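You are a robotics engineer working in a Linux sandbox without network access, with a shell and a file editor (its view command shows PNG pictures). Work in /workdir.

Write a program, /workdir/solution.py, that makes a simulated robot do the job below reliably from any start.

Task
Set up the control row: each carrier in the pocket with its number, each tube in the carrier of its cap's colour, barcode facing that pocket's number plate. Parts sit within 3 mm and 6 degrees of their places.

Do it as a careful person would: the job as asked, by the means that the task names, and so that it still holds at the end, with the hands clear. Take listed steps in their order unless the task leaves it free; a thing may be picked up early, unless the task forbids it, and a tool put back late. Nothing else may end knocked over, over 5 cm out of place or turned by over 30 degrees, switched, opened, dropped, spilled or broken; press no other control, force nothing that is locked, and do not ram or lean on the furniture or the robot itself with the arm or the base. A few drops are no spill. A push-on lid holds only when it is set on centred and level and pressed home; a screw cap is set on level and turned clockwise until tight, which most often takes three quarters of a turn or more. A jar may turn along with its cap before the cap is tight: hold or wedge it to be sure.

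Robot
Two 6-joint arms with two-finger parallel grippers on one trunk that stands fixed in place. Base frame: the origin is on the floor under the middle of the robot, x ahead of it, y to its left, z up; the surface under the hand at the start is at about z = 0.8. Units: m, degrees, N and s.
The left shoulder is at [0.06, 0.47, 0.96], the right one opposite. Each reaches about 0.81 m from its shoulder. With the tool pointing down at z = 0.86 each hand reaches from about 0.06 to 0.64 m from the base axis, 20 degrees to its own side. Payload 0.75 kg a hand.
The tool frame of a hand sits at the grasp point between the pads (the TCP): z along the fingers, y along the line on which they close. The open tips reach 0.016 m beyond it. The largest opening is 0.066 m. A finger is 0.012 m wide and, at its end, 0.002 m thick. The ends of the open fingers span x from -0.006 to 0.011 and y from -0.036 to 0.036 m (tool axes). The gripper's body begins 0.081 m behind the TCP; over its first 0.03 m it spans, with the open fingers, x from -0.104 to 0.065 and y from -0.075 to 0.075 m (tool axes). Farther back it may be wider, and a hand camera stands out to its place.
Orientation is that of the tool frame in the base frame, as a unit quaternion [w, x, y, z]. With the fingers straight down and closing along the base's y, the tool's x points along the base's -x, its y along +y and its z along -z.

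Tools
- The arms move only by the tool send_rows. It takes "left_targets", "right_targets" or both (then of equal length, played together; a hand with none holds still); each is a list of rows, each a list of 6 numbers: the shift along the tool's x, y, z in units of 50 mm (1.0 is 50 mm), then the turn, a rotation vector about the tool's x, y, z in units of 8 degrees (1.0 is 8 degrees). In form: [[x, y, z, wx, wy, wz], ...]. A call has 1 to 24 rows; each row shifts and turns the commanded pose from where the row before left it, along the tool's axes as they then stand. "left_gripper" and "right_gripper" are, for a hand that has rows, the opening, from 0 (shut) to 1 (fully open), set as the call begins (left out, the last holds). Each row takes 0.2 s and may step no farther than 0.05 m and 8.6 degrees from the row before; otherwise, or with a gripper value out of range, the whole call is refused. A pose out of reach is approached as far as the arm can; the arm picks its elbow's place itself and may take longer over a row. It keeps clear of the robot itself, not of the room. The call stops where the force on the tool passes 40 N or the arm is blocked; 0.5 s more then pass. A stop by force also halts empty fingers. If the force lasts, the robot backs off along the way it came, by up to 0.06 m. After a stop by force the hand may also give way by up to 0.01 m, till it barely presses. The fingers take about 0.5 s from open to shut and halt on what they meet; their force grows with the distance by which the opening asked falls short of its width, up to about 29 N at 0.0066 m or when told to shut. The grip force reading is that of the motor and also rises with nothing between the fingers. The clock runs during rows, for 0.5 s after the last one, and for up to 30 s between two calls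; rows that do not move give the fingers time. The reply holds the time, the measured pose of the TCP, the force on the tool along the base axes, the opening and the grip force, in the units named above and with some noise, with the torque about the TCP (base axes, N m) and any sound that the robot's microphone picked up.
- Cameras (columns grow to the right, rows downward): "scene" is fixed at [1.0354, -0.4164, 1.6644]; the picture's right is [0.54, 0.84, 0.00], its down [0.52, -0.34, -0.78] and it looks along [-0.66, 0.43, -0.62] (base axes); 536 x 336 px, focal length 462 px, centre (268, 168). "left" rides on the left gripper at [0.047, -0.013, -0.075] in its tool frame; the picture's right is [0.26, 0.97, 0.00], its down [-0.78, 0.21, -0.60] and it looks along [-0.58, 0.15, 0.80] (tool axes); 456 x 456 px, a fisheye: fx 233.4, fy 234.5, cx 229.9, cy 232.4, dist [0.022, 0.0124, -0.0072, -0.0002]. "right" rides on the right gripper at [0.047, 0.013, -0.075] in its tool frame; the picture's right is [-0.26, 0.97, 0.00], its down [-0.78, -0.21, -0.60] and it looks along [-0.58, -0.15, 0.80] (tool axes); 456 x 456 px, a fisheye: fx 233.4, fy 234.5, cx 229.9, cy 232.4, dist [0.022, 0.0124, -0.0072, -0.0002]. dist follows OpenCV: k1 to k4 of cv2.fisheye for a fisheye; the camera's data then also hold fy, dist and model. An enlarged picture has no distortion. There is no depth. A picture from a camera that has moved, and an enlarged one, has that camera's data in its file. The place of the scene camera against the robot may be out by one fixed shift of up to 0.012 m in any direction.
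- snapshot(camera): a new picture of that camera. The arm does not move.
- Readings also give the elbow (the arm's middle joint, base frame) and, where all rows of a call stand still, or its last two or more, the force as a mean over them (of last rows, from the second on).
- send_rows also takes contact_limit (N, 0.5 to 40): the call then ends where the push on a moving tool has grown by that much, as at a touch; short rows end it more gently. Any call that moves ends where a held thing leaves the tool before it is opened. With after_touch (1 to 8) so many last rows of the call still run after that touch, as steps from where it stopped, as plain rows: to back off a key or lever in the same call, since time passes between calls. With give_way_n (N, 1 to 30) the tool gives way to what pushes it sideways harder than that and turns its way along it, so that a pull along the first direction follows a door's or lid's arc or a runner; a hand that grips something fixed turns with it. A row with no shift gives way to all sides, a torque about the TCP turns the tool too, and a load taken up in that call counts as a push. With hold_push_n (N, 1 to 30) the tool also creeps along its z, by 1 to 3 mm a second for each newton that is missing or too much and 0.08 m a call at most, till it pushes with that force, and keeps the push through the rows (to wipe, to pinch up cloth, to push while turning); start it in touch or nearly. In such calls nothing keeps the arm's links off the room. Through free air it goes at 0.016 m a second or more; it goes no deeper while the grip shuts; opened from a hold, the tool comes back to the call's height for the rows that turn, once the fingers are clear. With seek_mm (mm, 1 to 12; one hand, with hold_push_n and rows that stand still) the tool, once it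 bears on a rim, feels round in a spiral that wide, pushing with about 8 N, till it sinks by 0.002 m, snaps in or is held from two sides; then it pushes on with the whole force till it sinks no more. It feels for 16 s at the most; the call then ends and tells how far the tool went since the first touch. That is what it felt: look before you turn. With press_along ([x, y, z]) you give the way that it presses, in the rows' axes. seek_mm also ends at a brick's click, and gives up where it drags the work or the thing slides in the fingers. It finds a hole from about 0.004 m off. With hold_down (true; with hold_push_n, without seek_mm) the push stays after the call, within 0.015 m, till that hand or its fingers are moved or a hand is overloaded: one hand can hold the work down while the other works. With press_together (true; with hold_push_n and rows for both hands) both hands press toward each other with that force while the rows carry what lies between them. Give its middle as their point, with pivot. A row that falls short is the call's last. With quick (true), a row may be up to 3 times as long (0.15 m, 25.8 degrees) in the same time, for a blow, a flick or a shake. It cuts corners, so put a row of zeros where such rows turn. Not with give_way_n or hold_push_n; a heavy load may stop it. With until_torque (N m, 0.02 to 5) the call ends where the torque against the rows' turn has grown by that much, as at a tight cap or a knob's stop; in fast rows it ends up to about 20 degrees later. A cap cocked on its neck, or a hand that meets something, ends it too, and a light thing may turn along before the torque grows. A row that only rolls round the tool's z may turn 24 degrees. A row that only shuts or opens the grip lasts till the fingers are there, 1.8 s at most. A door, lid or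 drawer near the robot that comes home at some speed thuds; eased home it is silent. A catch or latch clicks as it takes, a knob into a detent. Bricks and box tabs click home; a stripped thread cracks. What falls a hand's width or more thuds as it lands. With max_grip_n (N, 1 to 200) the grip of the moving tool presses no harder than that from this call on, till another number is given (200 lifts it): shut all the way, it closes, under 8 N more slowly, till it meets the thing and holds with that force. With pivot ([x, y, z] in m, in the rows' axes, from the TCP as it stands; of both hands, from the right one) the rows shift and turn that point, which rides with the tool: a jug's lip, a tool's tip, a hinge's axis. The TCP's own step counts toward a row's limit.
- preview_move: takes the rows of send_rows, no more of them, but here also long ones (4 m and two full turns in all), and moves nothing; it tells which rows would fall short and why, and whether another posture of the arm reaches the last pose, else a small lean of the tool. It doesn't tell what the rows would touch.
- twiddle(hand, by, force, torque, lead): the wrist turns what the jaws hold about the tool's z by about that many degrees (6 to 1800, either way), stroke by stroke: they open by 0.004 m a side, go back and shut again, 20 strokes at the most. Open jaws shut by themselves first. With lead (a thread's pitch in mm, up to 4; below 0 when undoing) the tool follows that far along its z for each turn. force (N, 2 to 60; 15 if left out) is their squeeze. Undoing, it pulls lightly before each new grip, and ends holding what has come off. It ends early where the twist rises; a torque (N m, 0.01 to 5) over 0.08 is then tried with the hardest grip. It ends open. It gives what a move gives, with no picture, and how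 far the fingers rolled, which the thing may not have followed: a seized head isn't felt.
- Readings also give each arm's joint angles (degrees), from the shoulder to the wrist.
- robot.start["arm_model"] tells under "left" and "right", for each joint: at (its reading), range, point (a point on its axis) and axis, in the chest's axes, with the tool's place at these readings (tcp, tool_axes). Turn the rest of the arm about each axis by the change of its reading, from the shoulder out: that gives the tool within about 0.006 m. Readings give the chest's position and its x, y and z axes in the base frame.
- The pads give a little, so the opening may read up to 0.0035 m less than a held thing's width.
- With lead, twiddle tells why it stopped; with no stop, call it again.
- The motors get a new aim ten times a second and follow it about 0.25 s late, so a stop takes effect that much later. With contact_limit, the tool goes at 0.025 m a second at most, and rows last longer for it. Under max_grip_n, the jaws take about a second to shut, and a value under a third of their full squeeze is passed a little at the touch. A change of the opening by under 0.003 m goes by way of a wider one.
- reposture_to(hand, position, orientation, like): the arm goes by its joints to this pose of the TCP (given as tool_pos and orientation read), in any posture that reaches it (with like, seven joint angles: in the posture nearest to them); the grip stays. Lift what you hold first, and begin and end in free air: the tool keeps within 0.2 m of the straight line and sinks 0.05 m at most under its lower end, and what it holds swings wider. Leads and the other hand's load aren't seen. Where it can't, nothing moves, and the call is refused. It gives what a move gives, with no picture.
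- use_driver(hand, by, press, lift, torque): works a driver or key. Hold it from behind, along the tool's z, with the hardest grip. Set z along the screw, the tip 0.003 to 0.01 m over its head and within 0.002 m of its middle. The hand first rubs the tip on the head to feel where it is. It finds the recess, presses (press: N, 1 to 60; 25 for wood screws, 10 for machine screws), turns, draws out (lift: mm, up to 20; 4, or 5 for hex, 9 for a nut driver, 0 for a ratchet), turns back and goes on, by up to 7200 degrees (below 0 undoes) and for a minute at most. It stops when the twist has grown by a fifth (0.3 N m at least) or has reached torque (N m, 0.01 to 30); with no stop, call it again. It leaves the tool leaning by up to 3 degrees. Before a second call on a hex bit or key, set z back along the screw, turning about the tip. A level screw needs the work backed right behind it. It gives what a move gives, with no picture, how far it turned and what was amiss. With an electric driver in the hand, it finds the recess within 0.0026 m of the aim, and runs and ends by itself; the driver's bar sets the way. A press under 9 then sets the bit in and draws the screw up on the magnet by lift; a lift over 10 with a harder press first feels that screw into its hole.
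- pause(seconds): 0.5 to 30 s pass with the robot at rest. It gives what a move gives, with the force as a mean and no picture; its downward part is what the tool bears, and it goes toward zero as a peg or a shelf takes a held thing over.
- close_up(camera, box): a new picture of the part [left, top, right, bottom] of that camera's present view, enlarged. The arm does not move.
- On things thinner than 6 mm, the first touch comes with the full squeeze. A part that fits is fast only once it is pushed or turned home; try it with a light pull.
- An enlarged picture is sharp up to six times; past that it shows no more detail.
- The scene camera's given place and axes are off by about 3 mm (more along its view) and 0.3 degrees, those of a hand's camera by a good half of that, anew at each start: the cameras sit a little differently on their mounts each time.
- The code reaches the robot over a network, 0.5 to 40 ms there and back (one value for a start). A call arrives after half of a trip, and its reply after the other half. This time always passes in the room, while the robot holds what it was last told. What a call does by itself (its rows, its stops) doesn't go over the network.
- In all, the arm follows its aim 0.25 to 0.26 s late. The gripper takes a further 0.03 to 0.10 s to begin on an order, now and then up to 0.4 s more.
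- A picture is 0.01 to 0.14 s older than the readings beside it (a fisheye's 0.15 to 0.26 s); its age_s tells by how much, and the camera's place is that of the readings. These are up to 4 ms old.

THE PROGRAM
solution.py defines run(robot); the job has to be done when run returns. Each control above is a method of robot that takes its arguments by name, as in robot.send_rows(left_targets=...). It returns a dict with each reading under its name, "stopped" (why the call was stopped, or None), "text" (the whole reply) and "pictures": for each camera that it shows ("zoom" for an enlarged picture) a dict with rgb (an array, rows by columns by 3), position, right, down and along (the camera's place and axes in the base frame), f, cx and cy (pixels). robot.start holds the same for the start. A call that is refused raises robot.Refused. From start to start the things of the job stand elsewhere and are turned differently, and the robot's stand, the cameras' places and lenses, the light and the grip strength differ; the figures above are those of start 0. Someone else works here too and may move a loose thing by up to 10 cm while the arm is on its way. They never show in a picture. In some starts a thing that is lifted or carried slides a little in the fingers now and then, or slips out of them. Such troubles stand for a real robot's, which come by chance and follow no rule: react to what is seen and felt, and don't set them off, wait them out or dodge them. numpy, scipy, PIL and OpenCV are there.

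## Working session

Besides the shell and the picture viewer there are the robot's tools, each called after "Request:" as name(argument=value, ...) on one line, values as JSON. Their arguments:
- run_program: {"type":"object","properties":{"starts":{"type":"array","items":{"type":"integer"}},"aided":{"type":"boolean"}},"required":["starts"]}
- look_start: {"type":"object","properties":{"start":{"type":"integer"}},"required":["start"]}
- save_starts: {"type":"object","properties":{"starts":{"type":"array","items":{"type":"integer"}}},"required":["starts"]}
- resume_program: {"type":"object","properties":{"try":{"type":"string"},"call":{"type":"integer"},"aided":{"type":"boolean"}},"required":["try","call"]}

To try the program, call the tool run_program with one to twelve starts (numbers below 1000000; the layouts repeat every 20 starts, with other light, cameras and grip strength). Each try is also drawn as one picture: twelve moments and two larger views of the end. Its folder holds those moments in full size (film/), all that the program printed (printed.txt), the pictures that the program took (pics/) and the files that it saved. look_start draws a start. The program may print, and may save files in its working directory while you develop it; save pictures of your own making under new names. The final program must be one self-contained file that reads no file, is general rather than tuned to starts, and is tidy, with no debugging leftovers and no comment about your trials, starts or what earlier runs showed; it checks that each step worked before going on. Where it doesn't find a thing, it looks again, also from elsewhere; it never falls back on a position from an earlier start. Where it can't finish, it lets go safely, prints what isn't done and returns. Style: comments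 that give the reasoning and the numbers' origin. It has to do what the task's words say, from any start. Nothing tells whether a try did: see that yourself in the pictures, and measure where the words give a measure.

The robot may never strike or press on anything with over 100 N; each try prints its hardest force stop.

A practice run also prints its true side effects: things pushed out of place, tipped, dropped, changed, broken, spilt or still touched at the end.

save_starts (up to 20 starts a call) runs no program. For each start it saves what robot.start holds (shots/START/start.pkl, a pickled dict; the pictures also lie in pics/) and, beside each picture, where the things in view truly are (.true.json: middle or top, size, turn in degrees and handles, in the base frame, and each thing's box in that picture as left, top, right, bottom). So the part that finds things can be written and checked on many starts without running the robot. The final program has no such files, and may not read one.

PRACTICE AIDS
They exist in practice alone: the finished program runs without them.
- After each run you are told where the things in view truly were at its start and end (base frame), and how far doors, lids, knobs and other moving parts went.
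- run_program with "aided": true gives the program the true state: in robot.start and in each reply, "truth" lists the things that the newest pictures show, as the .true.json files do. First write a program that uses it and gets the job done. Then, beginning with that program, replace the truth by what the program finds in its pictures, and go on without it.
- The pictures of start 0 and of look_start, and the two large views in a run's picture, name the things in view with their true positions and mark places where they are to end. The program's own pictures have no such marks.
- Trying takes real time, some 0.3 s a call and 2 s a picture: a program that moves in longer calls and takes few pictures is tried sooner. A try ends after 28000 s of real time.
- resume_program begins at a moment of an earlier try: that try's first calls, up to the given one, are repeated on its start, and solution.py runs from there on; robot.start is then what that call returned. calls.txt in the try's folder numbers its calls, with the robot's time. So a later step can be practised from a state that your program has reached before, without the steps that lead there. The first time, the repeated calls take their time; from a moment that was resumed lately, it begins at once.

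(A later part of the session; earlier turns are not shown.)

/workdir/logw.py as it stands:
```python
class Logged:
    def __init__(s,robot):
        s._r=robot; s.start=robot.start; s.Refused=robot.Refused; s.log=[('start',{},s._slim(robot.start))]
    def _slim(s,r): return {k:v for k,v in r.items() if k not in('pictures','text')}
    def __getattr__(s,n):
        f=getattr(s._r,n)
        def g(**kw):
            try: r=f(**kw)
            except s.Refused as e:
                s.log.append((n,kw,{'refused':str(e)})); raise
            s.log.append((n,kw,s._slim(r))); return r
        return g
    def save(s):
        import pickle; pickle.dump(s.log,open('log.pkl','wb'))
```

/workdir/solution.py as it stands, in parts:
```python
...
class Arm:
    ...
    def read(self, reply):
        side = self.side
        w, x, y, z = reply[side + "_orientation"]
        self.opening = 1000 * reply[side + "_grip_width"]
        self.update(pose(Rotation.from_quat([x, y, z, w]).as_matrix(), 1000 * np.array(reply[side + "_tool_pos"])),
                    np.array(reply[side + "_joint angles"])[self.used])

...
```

```bash
cd /workdir && sed -n 1660,2040p solution.py; cat build.py
```

```text
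    def travel(self, target):
        self.arm.follow(plan_route(self.arm, target, self.station.obstacles(self.arm.held)))

    def withdraw(self):
        if not self.arm.parked:
            self.travel(self.arm.base @ self.arm.rest_pose)
            self.arm.parked = True

    def use(self, arm):
        if arm is not self.arm:
            self.withdraw()
        self.arm, arm.parked = arm, False

    def lift(self):
        """Straight up, till the hand and its load are clear of what stands close round them."""
        arm = self.arm
        rise, _ = self.station.obstacles(arm.held).passage(apply(arm.tool, arm.skin())[None], TRAVEL_MARGIN)
        if rise[0] > 1:
            arm.go(raised(arm.tool, min(rise[0], 90)), pace=10)

    def survey(self, place, sideways=0, arms=None):
        """Look at a place from high enough to see a hand's breadth round it. Returns the view, if there is one."""
        plan = plan_look(self.station, arms or self.arms, place, sideways)
        if plan is None:
            return None
        self.use(plan[0])
        if self.arm.opening < 30:
            self.arm.set_jaws(40)
        self.travel(plan[1])
        return self.station.look(self.arm)

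    # ------------------------------------------------------------ one transfer

    def sight(self, part):
        """Look, and make sure that the part is where the hand is about to take it."""
        expected = part.grip_point
        view = self.station.look(self.arm, unsure=None if part.steady else part)
        if not part.shows:
            self.station.forget(part)
        if part not in self.station.loose or np.linalg.norm(part.grip_point - expected) > 8:
            raise Trouble(f"the {part} is not where it was")
        return view

    def take(self, plan):
        """Pick the part up. Tells False, with the part untouched, if a closer look calls for another plan."""
        arm, part, station = plan.arm, plan.part, self.station

        def grip(height=0.0):
            axes = tool_axes(plan.first, plan.tilt)
            if part.fallen:
                axes = aligning(axes[:, 1], axes[:, 1] - part.axis * (part.axis @ axes[:, 1])) @ axes
            tool = pose(axes, part.foot + plan.height * part.axis - axes @ GRIP)
            # A lying tube is lower than the fingertips reach, so it is taken nearer to them.
            rise, _ = station.obstacles(part).passage(apply(tool, arm.skin())[None], 1.5)
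            if rise[0] > LEEWAY:
                raise Trouble(f"there is no room for the hand at the {part}")
            return raised(tool, height + rise[0])

        arm.set_jaws(open_width(part))
        over = part.top - grip()[2, 3] + 18     # the fingertips pass the part's top here
        self.travel(grip(over + 22))
        view = self.sight(part)
        if isinstance(part, Tube) and part.steady:
            read = part.read
            station.inspect(arm, view, part, station.RESTING)
            if part.read and not read:
                return False
        arm.go(grip(over + 6))
        arm.settle(grip(over + 6), within=2.0)
        self.sight(part)
        arm.go(grip(4), pace=10)
        self.sight(part)
        if not arm.settle(grip(), within=1.0) and np.linalg.norm(arm.miss(grip())[:3]) > 3.5:
            raise Trouble(f"the hand does not get round the {part}")
        arm.set_jaws(0)
        if not arm.grips(part):
            raise Trouble(f"the fingers did not close on the {part}")
        hold = np.linalg.inv(arm.tool) @ part.frame
        arm.held, arm.hold, part.seat, part.steady = part, hold, None, False
        self.tries, self.checked = 0, False
        self.lift()
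        self.check_hold()
        if np.linalg.norm(apply(arm.hold - hold, part.GRIP_HEIGHT * UP)) > 7:       # half the length of a cap
            self.tries = self.TRIES
            raise Trouble(f"the {part} has slid in the fingers")
        return True

    def check_hold(self):
        """Feel and see that the part is in the hand, and measure how it sits there now."""
        arm, part = self.arm, self.arm.held
        if not arm.grips(part):
            raise Trouble(f"the {part} slipped out of the fingers")
        self.station.look(arm)

    def set_down(self, plan):
        arm, part, goal, seat = plan.arm, plan.part, plan.goal, plan.goal.seat
        depth = seat.RIM - seat.FLOOR if seat else 0.0

        def lowest(part):
            return np.array([*part.grip_point[:2], part.bottom]) if goal.fallen else part.foot

        def place():
            return seat.floor if seat else lowest(goal)

        def bottom():
            """The point that is to come to the place, in the tool frame."""
            return apply(np.linalg.inv(arm.tool), lowest(part))

        def height():
            return (lowest(part) - place())[2]

        def tool_at(level, offset=(0, 0)):
            """The tool's pose for the part as it is to end, but that far over its place and by an offset beside it."""
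            change = turn(UP * (plan.second - heading_of(arm.tool)))
            change = aligning(change @ part.axis, goal.axis) @ change
            if seat and isinstance(part, Tube) and part.read:
                change = turn(UP * np.clip(wrap(180 - bearing(change @ part.frame[:3, 0])), -10, 10)) @ change
            rotation = change @ arm.tool[:3, :3]
            turned = type(part)(None, pose(rotation @ arm.hold[:3, :3], rotation @ arm.hold[:3, 3]))
            return pose(rotation, place() + turn(UP * plan.second) @ [*offset, level] - lowest(turned))

        def aim(offset):
            """Hover just over the rim."""
            for _ in range(7):
                miss = arm.miss(tool_at(height(), offset), bottom())
                if np.hypot(*miss[:2]) < 1.0 and np.linalg.norm(miss[3:]) < 2 and depth + 0.5 < height() < depth + 6:
                    break
                arm.go(tool_at(np.clip(height() - 1, depth + 2, depth + 4), offset), bottom())

        def sink(offset):
            """Go down in short steps, which the soft joints turn into a light push.

            A harder push would shift the part in the fingers, so one that catches in its seat is rocked instead.
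            """
            rocks = list(ROCKS if seat else ROCKS[:1])
            while height() > 1.5:
                before = height()
                arm.go(tool_at(max(before - 4.5, -1), offset), bottom(), pace=6, free=False)
                if height() < before - 1.2:
                    offset = offset if height() > depth - 3 else (0, 0)
                elif rocks and height() > 3:
                    offset = rocks.pop(0)
                else:
                    break
            self.check_hold()

        self.tries += 1
        self.travel(tool_at(depth + TRAVEL_MARGIN + 2))
        self.check_hold()
        arm.go(tool_at(depth + 7), bottom(), pace=10)
        self.check_hold()
        # A tilted wrist gives under a push and slides a carrier forward by about 4 mm, so that is aimed short.
        for offset in AIMS - [2.4 * np.hypot(*arm.tool[:2, 2]), 0] if isinstance(seat, Pocket) else np.zeros((3, 2)):
            hand = apply(tool_at(LEEWAY * goal.fallen), hand_points(arm.opening, arm.mount[:3, 3]))
            if self.station.obstacles(part).clearance(hand) < 2 or (seat and self.station.is_covered(seat, part)):
                raise Trouble(f"there is no room for the hand at the {part}'s place")
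            aim(offset)
            sink(offset)
            if height() < 3.5:      # from here, a seat guides it the rest of the way
                self.let_go()
                return
            arm.go(raised(arm.tool, depth + 5 - height()), pace=10)
        raise Trouble(f"the {part} does not go down into its place")

    def let_go(self):
        """Open, rise clear of the part and see how it has come to rest."""
        arm, part = self.arm, self.arm.held
        arm.held = None
        arm.set_jaws(open_width(part))
        arm.go(raised(arm.tool, part.top + 32 - arm.tool[2, 3]), pace=10)
        self.station.look(arm, unsure=part)

    def lower(self):
        """The last resort for a part in the hand: it is let go just over whatever is under it."""
        arm = self.arm
        fall = self.station.obstacles(arm.held).fall(apply(arm.tool, arm.skin()))
        arm.go(raised(arm.tool, 3 - fall), pace=10)
        self.let_go()

    def recover(self):
        """After a trouble: bring the hand clear, and see how things stand."""
        arm, station, dropped = self.arm, self.station, None
        if arm.held and not arm.grips(arm.held):
            dropped, arm.held = arm.held, None
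            station.drop(dropped)
        else:
            arm.failures.append(arm.tool)
        if not arm.held and arm.shut:
            arm.set_jaws(arm.opening + 13)
        self.lift()
        if dropped or station.strayed:      # it may stand anywhere, even on top of another
            arm.go(raised(arm.tool, max(130 - arm.tool[2, 3], 0)))
        station.look(arm, unsure=dropped)

    # ------------------------------------------------------------ the whole

    def attempt(self, action, *arguments):
        """Tell whether an action went through. If not, the hand is brought clear."""
        try:
            action(*arguments)
            return True
        except (Trouble, self.station.robot.Refused) as trouble:
            print(f"Trouble: {trouble}.")
            if action != self.recover and self.station.base is not None:
                self.attempt(self.recover)
            return False

    def scout(self, arm, y):
        """Look for the row from a hand, held 250 mm over the table and that far to its own side."""
        arm.reposture(pose(tool_axes(0, 0), (300, y * arm.sign, 1050)), arm.zero)
        view = View(self.station.robot.snapshot(camera=arm.side)["pictures"][arm.side])
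        arm.park()
        self.station.locate(view, np.diag([8, 8, 8, 3, 3, 3]) ** 2)

    def prepare(self):
        """Find the row and the parts, and let each arm learn its errors from two looks at them."""
        station = self.station
        for arm in self.arms:
            self.attempt(arm.park)
        station.watch([(-230, 70), (-250, 0)])      # the table in front of the row, in two close-ups
        station.watch([(-230, 70), (0, 270)])
        for y, arm in itertools.product((40, 200), self.arms):
            if station.base is None:
                self.attempt(self.scout, arm, y)
        if station.base is not None:
            for arm in self.arms:
                arm.base = station.base
            for arm in self.arms[::-1]:
                self.attempt(self.survey, (-40, 110 * arm.sign), 0, [arm])
                self.attempt(self.survey, (-80, 30 * arm.sign), -25 * arm.sign, [arm])

    def hunt(self):
        """Search for the missing parts: where they were last, then all over, then from other sides."""
        station = self.station
        near = [place[:2] for place in station.strayed.values()] or [np.array([-100.0, 0])]
        grid = itertools.product((-185, -90, 5), range(-560, 250, 115))     # the work area, a close view at a time
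        places = sorted(grid, key=lambda place: np.hypot(*(near[-1] - place)))
        for sideways in (0, 40, -40):
            unread = [part.foot for part in station.loose if part.colour is None]
            for place in [*unread, *near, *places]:
                if set(map(str, station.missing())) <= self.lost:
                    return
                self.survey(place, sideways)
            self.withdraw()
            station.watch()
        self.lost |= set(map(str, station.missing()))
        station.strayed.clear()

    def home(self, part):
        """The seat that a part belongs in, if it is ready for it."""
        seat = self.station.get(Pocket if isinstance(part, Carrier) else Carrier, part.colour)
        ready = seat in self.station.seats(part) and (isinstance(part, Carrier) or self.is_done(seat))
        return seat if ready and not self.station.is_covered(seat, part) else None

    def is_done(self, part):
        """A seat leaves a part less than the task's 3 mm. Of its 6 degrees, some are kept for the reading's error."""
        if part.seat is None or part.seat.colour != part.colour:
            return False
        if isinstance(part, Carrier):
            return True
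        return part.read and abs(part.swivel) < 3 and np.hypot(part.swivel, part.lean) < 5

    def unfinished(self):
        return [part for part in self.station.loose if part.colour and not self.is_done(part)]

    def plan_home(self, part, arms):
        """The next transfer on a part's way to its seat."""
        seat = self.home(part)
        if seat is None and isinstance(part, Tube) and part.fallen:       # it can wait in the rack
            seat = next((cup for cup in self.station.seats(part) if isinstance(cup, Cup)), None)
        if seat is None:
            return None
        goal = seated(part, seat)
        if isinstance(part, Tube) and not part.fallen:
            plan = plan_transfer(self.station, arms, part, goal, part.swivel)
            if plan and not part.read:
                plan.cost += 3      # a closer look may call for another plan
            return plan
        plan = plan_transfer(self.station, arms, part, goal)
        return plan if plan and plan.cost < 9 else cheapest([plan, plan_relay(self.station, arms, part, goal)])

    def plan_aside(self):
        """A way to put down the part in the hand as near as may be, so that it can be taken anew."""
        station, part = self.station, self.arm.held
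        obstacles = station.obstacles(part)
        places = sorted([part.grip_point * [1, 1, 0], *free_places(station, part)],
                        key=lambda place: np.hypot(*(place - part.grip_point)[:2]))[:30]
        if isinstance(part, Tube):
            seats = [seat for seat in station.seats(part) if seat in station.cups or seat.seat]
            seats.sort(key=lambda seat: np.linalg.norm(seat.floor - part.foot))
            goals = [seated(part, seat) for seat in seats]
        else:
            goals = [placed(part, place) for place in places]
        goals += [placed(part, place, outward(bearing(part.axis))) for place in places if part.fallen]
        for goal in goals:
            if goal.seat or obstacles.clearance(apply(goal.frame, goal.skin()) + 2 * UP) > 1.5:
                plan = plan_transfer(station, [self.arm], part, goal)
                if plan and plan.cost < 14 + 14 * part.fallen:
                    return plan
        return None

    def plan_room(self, part):
        """For a fallen part that the hand cannot get at: a way to put a neighbour aside, its tube first."""
        station = self.station
        loaded = [other.seat for other in station.loose]
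        free = [other for other in station.loose if other.steady and other not in loaded]
        distances = {other: np.hypot(*(other.foot - part.grip_point)[:2]) for other in free}
        for other in sorted(free, key=distances.get):
            if distances[other] < 65 and not isinstance(other.seat, Cup) and str(other) not in self.shifted:
                if plan := cheapest(plan_transfer(station, self.arms, other, stop) for stop in stops(station, other)):
                    self.shifted.add(str(other))
                    return plan
        return None

    def next_transfer(self):
        """What has fallen comes first, before others are set round it; then carriers, then tubes."""
        if self.arm.held:
            return (self.tries < self.TRIES and self.plan_home(self.arm.held, [self.arm])) or self.plan_aside()
        left = self.unfinished()
        for part in left:
            if part.fallen and (plan := self.plan_home(part, self.arms) or self.plan_room(part)):
                return plan
        for kind in (Carrier, Tube):
            standing = [part for part in left if isinstance(part, kind) and not part.fallen]
            if plan := cheapest(self.plan_home(part, self.arms) for part in standing):
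                return plan
        return None

    def look_over(self):
        """See each part once more, and each label in a close-up. A part that does not show counts as missing."""
        station, unseen = self.station, list(self.station.loose)
        for sideways in (0, 0, 30, -30):
            if unseen:
                place = min((part.foot for part in unseen), key=lambda foot: foot[1]) + [0, 50 * (sideways == 0), 0]
                view = self.survey(place, sideways)
                seen = [part for part in unseen if view and part.shows and np.hypot(*(part.foot - place)[:2]) < 75]
                for part in seen:
                    unseen.remove(part)
                    if isinstance(part, Tube):
                        station.inspect(self.arm, view, part, station.RESTING)
        for part in unseen:
            if part in station.loose:
                station.forget(part)
        self.checked = True

    def step(self):
        """Do the next thing."""
        if not self.arm.held:
            self.hunt()
        plan = self.next_transfer()
        if plan:
            self.use(plan.arm)
            if self.arm.held or self.take(plan):
                self.set_down(plan)
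        elif self.arm.held:
            self.lower()
        elif not self.checked:
            self.look_over()
        else:
            self.finished = True

    def run(self):
        self.prepare()
        if self.station.base is None:
            print("Not done: the row of pockets was not found.")
            return
        for _ in range(self.STEPS):
            if not self.finished:
                self.attempt(self.step)
        if self.arm.held:
            self.attempt(self.lower)
        if not (self.attempt(self.withdraw) or self.attempt(self.withdraw)):
            self.attempt(self.arm.park)
        left = self.station.missing() + self.unfinished()
        print("Not done: " + ", ".join(map(str, left)) + "." if left else "The control row is set up.")


def run(robot):
    Job(robot).run()
"""python3 build.py [final | probe.py]"""
import sys,glob,re
arg=sys.argv[1] if len(sys.argv)>1 else ''
t=''.join(open(f).read() for f in sorted(glob.glob('/workdir/src/[a-y]_*.py')))
if arg=='final':
    t=''.join(l for l in t.splitlines(True) if not l.rstrip().endswith('#D')).rstrip()+'\n'
else:
    t+='\n'+open('/workdir/logw.py').read()+open('/workdir/devtail.py').read()
    if arg: t+='\n'+open(arg).read()
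open('/workdir/solution.py','w').write(t); compile(t,'s','exec'); print(len(t.splitlines()),'lines')
```

```bash
cd /workdir && cat p7.py p10.py n.sh; ls src; cat > unused.py <<'E'
import ast,sys,re,collections
src=open('solution.py').read(); tree=ast.parse(src)
words=collections.Counter(re.findall(r'[A-Za-z_]\w*',src))
for n in ast.walk(tree):
    if isinstance(n,(ast.FunctionDef,ast.ClassDef)) and words[n.name]<2 and not n.name.startswith('__'): print('def',n.name,n.lineno)
    if isinstance(n,ast.Name) and isinstance(n.ctx,ast.Store) and words[n.id]<2: print('name',n.id,n.lineno)
    if isinstance(n,ast.Attribute) and isinstance(n.ctx,ast.Store) and words[n.attr]<2: print('attr',n.attr,n.lineno)
for f in ast.walk(tree):
    if isinstance(f,ast.FunctionDef):
        st={n.id for n in ast.walk(f) if isinstance(n,ast.Name) and isinstance(n.ctx,ast.Store)}|{a.arg for a in f.args.args}
        ld={n.id for n in ast.walk(f) if isinstance(n,ast.Name) and isinstance(n.ctx,ast.Load)}
        u=st-ld-{'_','self'}
        if u: print('local',f.name,u)
E
python3 unused.py; grep -n -B3 '^# ----' solution.py | grep -c '^[0-9]*-$'
```

```text
def probe(robot):
    rnd=np.random.default_rng(int(1e4*abs(robot.start['left_tool_pos'][0]))+SEED)
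    todo={f"{c} tube" for c in rnd.choice(list(HUES),2,replace=False)}|{f"{rnd.choice(COLOURS)} carrier"}
    class J(Job):
        def travel(self,target):
            arm=self.arm
            if arm.held and str(arm.held) in todo:
                todo.remove(str(arm.held))
                way=plan_route(arm,target,self.station.obstacles(arm.held)); k=max(1,min(len(way)-1,int(rnd.uniform(.25,.85)*len(way))))
                arm.follow(way[:k]); note('DROP',arm.held,arm.held.foot)
                arm.set_jaws(arm.held.WIDTH+6); arm.set_jaws(0); arm.follow(way[k:])
            else: Job.travel(self,target)
    J(robot).run()
SEED=0
def probe(robot):
    rnd=np.random.default_rng(int(1e4*abs(robot.start['left_tool_pos'][0])))
    class J(Job):
        def prepare(self):
            Job.prepare(self); s=self.station
            for c in rnd.permutation(COLOURS):
                p=s.get(Carrier,c)
                if not p: continue
                places=free_places(s,p,50); place=places[rnd.integers(len(places))]
                head=placed(p,place,unit(np.array([.01,0,-1]))); best=None
                for pl in sorted(free_places(s,p),key=lambda q:np.linalg.norm(q-place))[:20:7]:
                    for a in range(0,360,30):
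                        g=placed(p,pl,outward(a))
                        if g.foot[0]<FRONT_EDGE+40 or s.obstacles(p).clearance(apply(g.frame,g.skin())+3*UP)<2: continue
                        b=plan_transfer(s,s.arms,g,head); f=b and plan_transfer(s,s.arms,p,g)
                        if f: f.cost+=b.cost; best=cheapest([best,f])
                if best:
                    def do(plan):
                        self.use(plan.arm); self.take(plan); self.set_down(plan)
                    self.attempt(do,best); plan=plan_transfer(s,s.arms,p,head)
                    if plan: self.attempt(do,plan)
                    note('DROP',p,p.foot,p.lean); s.forget(p); return
    J(robot).run()
#!/bin/bash
# n.sh RUN [grep pattern] [from call] [to call]
d=$(ls -d /workdir/runs/*$1* | tail -1); uniq -c $d/printed.txt | tail -${P:-0}
grep -E "${2:-.}" $d/notes.txt | awk -v a=${3:-0} -v b=${4:-99999} '$1>=a && $1<=b' | sed 's/  */ /g; s/\[ /[/g' | cut -c1-${W:-190}
a_head.py
b_model.py
c_view.py
d_find.py
d_label.py
e_arm.py
f_station.py
g_plan.py
h_job.py
local local_edges {'eye'}
15
```

```bash
cd /workdir && for f in src/[a-y]_*.py; do python3 - "$f" <<'E'
import sys,re
f=sys.argv[1]; t=open(f).read()
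t=t.strip('\n')+'\n'
if not f.endswith('a_head.py'): t='\n\n'+t
open(f,'w').write(t)
E
done; python3 build.py final; diff <(grep -v '^$' solution.py) <(grep -v '^$' /tmp/sol_before.py) && echo same-code; python3 - <<'E'
import re
t=open('/workdir/solution.py').read()
print([len(m.group(1))-1 for m in re.finditer(r'(\n+)# -{20}',t)], '\n\n\n\n' in t)
E
cp solution.py final_candidate.py; python3 build.py p7.py
```

```text
2040 lines
same-code
[2, 2, 2, 2, 2, 2, 2, 2, 2] False
2128 lines
```

Request:
run_program(starts=[1036,1037,1038,1039], aided=true)

```text
start 1036: the program ran to its end; ended at 1067 s after 726 calls; force stops 0; side effects: none; picture: runs/031_start1036/film.png
truly, at the start (base frame, m): red banded carrier middle [0.461, -0.002, 0.823], turned -84.0 degrees; yellow banded carrier middle [0.581, 0.228, 0.823], turned -94.0 degrees; green banded carrier middle [0.451, 0.256, 0.823], turned 73.0 degrees; blue banded carrier middle [0.348, 0.153, 0.823], turned -7.0 degrees; grey banded carrier middle [0.421, 0.162, 0.823], turned 66.0 degrees; red capped control tube middle [0.405, -0.078, 0.845], turned -40.0 degrees; yellow capped control tube middle [0.405, -0.166, 0.845], turned -125.0 degrees; green capped control tube middle [0.405, -0.034, 0.845], turned -80.0 degrees; blue capped control tube middle [0.405, -0.122, 0.845], turned -155.0 degrees
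truly, at the end (base frame, m): red banded carrier middle [0.567, 0.135, 0.828], turned -70.0 degrees; yellow banded carrier middle [0.559, 0.079, 0.828], turned -72.0 degrees; green banded carrier middle [0.556, 0.02, 0.828], turned 74.0 degrees; blue banded carrier middle [0.559, -0.038, 0.828], turned -21.0 degrees; grey banded carrier middle [0.568, -0.097, 0.828], turned 51.0 degrees; red capped control tube middle [0.567, 0.134, 0.863], turned -90.0 degrees; yellow capped control tube middle [0.559, 0.079, 0.863], turned -91.0 degrees; green capped control tube middle [0.556, 0.02, 0.863], turned -92.0 degrees; blue capped control tube middle [0.56, -0.038, 0.863], turned -90.0 degrees; flat-top tube carrier middle [0.659, -0.546, 0.913], turned -65.0 degrees
truly, parts that move: far left drawer slides from 0 (shut) to 360 (open) mm: 0 at the start, 0 to 0 on the way, 0 at the end; middle left drawer slides from 0 (shut) to 360 (open) mm: 0 at the start, 0 to 0 on the way, 0 at the end
Trouble: the left arm did not get there (stopped in row 3 (left hand): the held thing left the tool; the commanded pose is now the measured one).
Trouble: the hand does not get round the blue carrier.
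Trouble: the blue tube slipped out of the fingers.
Trouble: there is no room for the hand at the blue tube.
Trouble: there is no room for the hand at the blue tube.
Trouble: there is no room for the hand at the blue tube.
Trouble: there is no room for the hand at the blue tube.
Trouble: there is no room for the hand at the blue tube.
Trouble: there is no room for the hand at the blue tube.
Trouble: there is no room for the hand at the blue tube.
Trouble: there is no room for the hand at the blue tube.
Trouble: there is no room for the hand at the blue tube.
Trouble: there is no room for the hand at the blue tube.
Trouble: there is no room for the hand at the blue tube.
Trouble: the yellow tube slipped out of the fingers.
The control row is set up.

start 1037: the program ran to its end; ended at 984 s after 693 calls; force stops 0; side effects: none; picture: runs/031_start1037/film.png
truly, at the start (base frame, m): red banded carrier middle [0.344, 0.071, 0.823], turned 110.0 degrees; yellow banded carrier middle [0.353, 0.143, 0.823], turned -178.0 degrees; green banded carrier middle [0.245, -0.034, 0.823], turned -29.0 degrees; blue banded carrier middle [0.345, -0.033, 0.823], turned 130.0 degrees; grey banded carrier middle [0.465, 0.197, 0.823], turned -154.0 degrees; red capped control tube middle [0.305, -0.128, 0.845], turned -40.0 degrees; yellow capped control tube middle [0.305, -0.216, 0.845], turned -125.0 degrees; green capped control tube middle [0.305, -0.084, 0.845], turned -80.0 degrees; blue capped control tube middle [0.305, -0.172, 0.845], turned -155.0 degrees
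truly, at the end (base frame, m): red banded carrier middle [0.468, 0.086, 0.828], turned -106.0 degrees; yellow banded carrier middle [0.459, 0.028, 0.828], turned 170.0 degrees; green banded carrier middle [0.455, -0.031, 0.828], turned -40.0 degrees; blue banded carrier middle [0.459, -0.087, 0.828], turned 142.0 degrees; grey banded carrier middle [0.467, -0.146, 0.828], turned 170.0 degrees; red capped control tube middle [0.468, 0.086, 0.863], turned -91.0 degrees; yellow capped control tube middle [0.46, 0.028, 0.863], turned -91.0 degrees; green capped control tube middle [0.455, -0.031, 0.863], turned -89.0 degrees; blue capped control tube middle [0.459, -0.087, 0.863], turned -89.0 degrees; flat-top tube carrier middle [0.559, -0.596, 0.913], turned -65.0 degrees; sample tube middle [0.61, -0.589, 0.946], turned -30.0 degrees; funnel-mouth tube carrier middle [0.61, -0.589, 0.913], turned -80.0 degrees
truly, parts that move: far left drawer slides from 0 (shut) to 360 (open) mm: 0 at the start, 0 to 0 on the way, 0 at the end; middle left drawer slides from 0 (shut) to 360 (open) mm: 0 at the start, 0 to 0 on the way, 0 at the end
Trouble: the red carrier slipped out of the fingers.
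Trouble: the green tube slipped out of the fingers.
Trouble: the red tube slipped out of the fingers.
The control row is set up.

start 1038: the program ran to its end; ended at 774 s after 484 calls; force stops 0; side effects: none; picture: runs/031_start1038/film.png
truly, at the start (base frame, m): red banded carrier middle [0.42, 0.141, 0.823], turned -179.0 degrees; yellow banded carrier middle [0.353, -0.01, 0.823], turned -34.0 degrees; green banded carrier middle [0.444, -0.229, 0.823], turned 67.0 degrees; blue banded carrier middle [0.356, 0.086, 0.823], turned -4.0 degrees; grey banded carrier middle [0.534, 0.175, 0.823], turned 90.0 degrees; red capped control tube middle [0.355, -0.128, 0.845], turned -40.0 degrees; yellow capped control tube middle [0.355, -0.216, 0.845], turned -125.0 degrees; green capped control tube middle [0.355, -0.084, 0.845], turned -80.0 degrees; blue capped control tube middle [0.355, -0.172, 0.845], turned -155.0 degrees; far left drawer middle [0.428, -0.056, 0.626], slid to 0.0 (shut 0.0, open 0.36)
truly, at the end (base frame, m): red banded carrier middle [0.518, 0.085, 0.828], turned -65.0 degrees; yellow banded carrier middle [0.509, 0.027, 0.828], turned -67.0 degrees; green banded carrier middle [0.506, -0.03, 0.828], turned 73.0 degrees; blue banded carrier middle [0.509, -0.088, 0.828], turned -18.0 degrees; grey banded carrier middle [0.516, -0.147, 0.828], turned 76.0 degrees; red capped control tube middle [0.518, 0.086, 0.863], turned -74.0 degrees; yellow capped control tube middle [0.509, 0.027, 0.863], turned -102.0 degrees; green capped control tube middle [0.506, -0.03, 0.863], turned -90.0 degrees; blue capped control tube middle [0.51, -0.088, 0.863], turned -91.0 degrees; flat-top tube carrier middle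 [0.609, -0.596, 0.913], turned -65.0 degrees; sample tube middle [0.66, -0.589, 0.946], turned -30.0 degrees; funnel-mouth tube carrier middle [0.66, -0.589, 0.913], turned -80.0 degrees
truly, parts that move: far left drawer slides from 0 (shut) to 360 (open) mm: 0 at the start, 0 to 0 on the way, 0 at the end; middle left drawer slides from 0 (shut) to 360 (open) mm: 0 at the start, 0 to 0 on the way, 0 at the end
 arm finds no way there.
Trouble: the left arm does not reach there.
Trouble: the left arm finds no way there.
Trouble: the left arm does not reach there.
Trouble: the left arm finds no way there.
Trouble: the left arm does not reach there.
Trouble: the left arm finds no way there.
Trouble: the left arm does not reach there.
Trouble: the left arm finds no way there.
Trouble: the left arm does not reach there.
Trouble: the left arm finds no way there.
Trouble: the left arm does not reach there.
Trouble: the left arm finds no way there.
Trouble: the left arm does not reach there.
Trouble: the left arm finds no way there.
Trouble: the left arm does not reach there.
Trouble: the left arm finds no way there.
Trouble: the left arm does not reach there.
Trouble: the left arm finds no way there.
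Trouble: the left arm does not reach there.
Trouble: the left arm finds no way there.
Trouble: the left arm does not reach there.
Trouble: the left arm finds no way there.
Trouble: the left arm does not reach there.
Trouble: the left arm finds no way there.
Trouble: the left arm does not reach there.
Trouble: the left arm finds no way there.
Trouble: the left arm does not reach there.
Trouble: the left arm finds no way there.
Trouble: the left arm does not reach there.
Trouble: the left arm finds no way there.
Trouble: the left arm does not reach there.
Trouble: the left arm finds no way there.
Trouble: the left arm does not reach there.
Trouble: the left arm finds no way there.
Trouble: the left arm does not reach there.
Trouble: the left arm finds no way there.
Trouble: the left arm does not reach there.
Trouble: the left arm finds no way there.
Trouble: the left arm does not reach there.
Trouble: the left arm finds no way there.
Trouble: the left arm does not reach there.
Trouble: the left arm finds no way there.
Trouble: the left arm does not reach there.
Trouble: the left arm finds no way there.
Trouble: the left arm does not reach there.
Trouble: the left arm finds no way there.
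Trouble: the left arm does not reach there.
Trouble: the left arm finds no way there.
Trouble: the left arm does not reach there.
Trouble: the left arm finds no way there.
Trouble: the left arm does not reach there.
Trouble: the left arm finds no way there.
Trouble: the left arm does not reach there.
Trouble: the left arm finds no way there.
Trouble: the left arm does not reach there.
Trouble: the left arm finds no way there.
Trouble: the left arm does not reach there.
Not done: yellow tube.

start 1039: the program ran to its end; ended at 1192 s after 862 calls; force stops 0; side effects: none; picture: runs/031_start1039/film.png
truly, at the start (base frame, m): red banded carrier middle [0.456, -0.165, 0.823], turned 170.0 degrees; yellow banded carrier middle [0.397, 0.131, 0.823], turned 136.0 degrees; green banded carrier middle [0.518, 0.111, 0.823], turned 5.0 degrees; blue banded carrier middle [0.385, -0.062, 0.823], turned -98.0 degrees; grey banded carrier middle [0.426, 0.059, 0.823], turned 112.0 degrees; red capped control tube middle [0.405, -0.178, 0.845], turned -40.0 degrees; yellow capped control tube middle [0.405, -0.266, 0.845], turned -125.0 degrees; green capped control tube middle [0.405, -0.134, 0.845], turned -80.0 degrees; blue capped control tube middle [0.405, -0.222, 0.845], turned -155.0 degrees
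truly, at the end (base frame, m): red banded carrier middle [0.568, 0.037, 0.828], turned 139.0 degrees; yellow banded carrier middle [0.559, -0.021, 0.828], turned 139.0 degrees; green banded carrier middle [0.555, -0.079, 0.828], turned -13.0 degrees; blue banded carrier middle [0.559, -0.137, 0.828], turned 121.0 degrees; grey banded carrier middle [0.568, -0.196, 0.828], turned 91.0 degrees; red capped control tube middle [0.568, 0.036, 0.863], turned -91.0 degrees; yellow capped control tube middle [0.559, -0.021, 0.863], turned -90.0 degrees; green capped control tube middle [0.554, -0.079, 0.863], turned -90.0 degrees; blue capped control tube middle [0.559, -0.137, 0.863], turned -88.0 degrees
truly, parts that move: far left drawer slides from 0 (shut) to 360 (open) mm: 0 at the start, 0 to 0 on the way, 0 at the end; middle left drawer slides from 0 (shut) to 360 (open) mm: 0 at the start, 0 to 0 on the way, 0 at the end
Trouble: the right arm did not get there (stopped in row 13 (right hand): the held thing left the tool; the commanded pose is now the measured one).
Trouble: the yellow carrier is not where it was.
Trouble: the left arm did not get there (stopped in row 12 (left hand): the held thing left the tool; the commanded pose is now the measured one).
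Trouble: the green tube slipped out of the fingers.
Trouble: the red tube slipped out of the fingers.
The control row is set up.
```

```bash
cd /workdir; uniq -c runs/031_start1038/printed.txt | head -20; ls runs/031_start1038; wc -l runs/031_start1038/notes.txt; cat logw.py devtail.py | head -100
```

```text
      1 Trouble: the red carrier slipped out of the fingers.
      1 Trouble: the yellow carrier is not where it was.
      1 Trouble: the yellow tube slipped out of the fingers.
      1 Trouble: the red tube slipped out of the fingers.
      2 Trouble: the left arm does not reach there.
      1 Trouble: the left arm finds no way there.
      1 Trouble: the left arm does not reach there.
      1 Trouble: the left arm finds no way there.
      1 Trouble: the left arm does not reach there.
      1 Trouble: the left arm finds no way there.
      1 Trouble: the left arm does not reach there.
      1 Trouble: the left arm finds no way there.
      1 Trouble: the left arm does not reach there.
      1 Trouble: the left arm finds no way there.
      1 Trouble: the left arm does not reach there.
      1 Trouble: the left arm finds no way there.
      1 Trouble: the left arm does not reach there.
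      1 Trouble: the left arm finds no way there.
      1 Trouble: the left arm does not reach there.
      1 Trouble: the left arm finds no way there.
calls.txt
film
film.png
keep.pkl
log.pkl
notes.txt
pics
printed.txt
solution.py
1117 runs/031_start1038/notes.txt
class Logged:
    def __init__(s,robot):
        s._r=robot; s.start=robot.start; s.Refused=robot.Refused; s.log=[('start',{},s._slim(robot.start))]
    def _slim(s,r): return {k:v for k,v in r.items() if k not in('pictures','text')}
    def __getattr__(s,n):
        f=getattr(s._r,n)
        def g(**kw):
            try: r=f(**kw)
            except s.Refused as e:
                s.log.append((n,kw,{'refused':str(e)})); raise
            s.log.append((n,kw,s._slim(r))); return r
        return g
    def save(s):
        import pickle; pickle.dump(s.log,open('log.pkl','wb'))
np.set_printoptions(precision=1,suppress=True,linewidth=250,floatmode='fixed')
_notes=[];_robot=[None]
def note(*a):
    n=len(_robot[0].log)-1 if _robot[0] else 0
    _notes.append(f'{n} '+' '.join(f'{x:.2f}' if isinstance(x,float) else (np.array2string(x,precision=2) if isinstance(x,np.ndarray) and x.dtype.kind=='f' and abs(x).max(initial=0)<2 else str(x)) for x in a))
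_keep={}
def keep(k,v): _keep.setdefault(k,[]).append(v)
_real=globals().get('run')
def run(robot):
    import pickle,traceback
    r=Logged(robot); _robot[0]=r; _notes.clear(); _keep.clear()
    try: (globals().get('probe') or _real)(r)
    except Exception: print(traceback.format_exc()[-900:])
    finally:
        r.save(); open('notes.txt','w').write('\n'.join(_notes)+'\n'); pickle.dump(_keep,open('keep.pkl','wb'))

_org=[None]
def check(station,part):
    L=_robot[0].log
    if 'truth' not in L[0][2] or not part.colour: return
    T={t['name']:t for t in L[0][2]['truth']}
    o=np.array(T['red capped control tube']['centre'])*1000+[150.6,97.7,0]; o[2]=800
    name=part.colour+(' banded carrier' if isinstance(part,Carrier) else ' capped control tube')
    for t in L[-1][2].get('truth',[]):
        if t['name']==name:
            c=np.array(t['centre'])*1000-o; m=part.foot+part.axis*part.HEIGHT/2
            note('   truth',part,'at',c,'est-true',m-c,'tilt',t['tilt'],'est',part.lean,'yaw',t['yaw'],'label',wrap(t['yaw']-90.),'est',bearing(part.frame[:3,0]))

def keep_zoom(view,tube,others,held):
    yaw=[t['yaw'] for k in (-2,-1) for t in _robot[0].log[k][2].get('truth',[]) if t['name']==tube.colour+' capped control tube']
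    d=dict(view.__dict__); d['rgb']=d['rgb'].astype(np.uint8)
    keep('zoom',(f"{len(_robot[0].log)-1} {'held' if held else 'rest'}",d,tube.colour,tube.frame,yaw[-1] if yaw else None,[(type(p).__name__,p.colour,p.frame) for p in others]))
```

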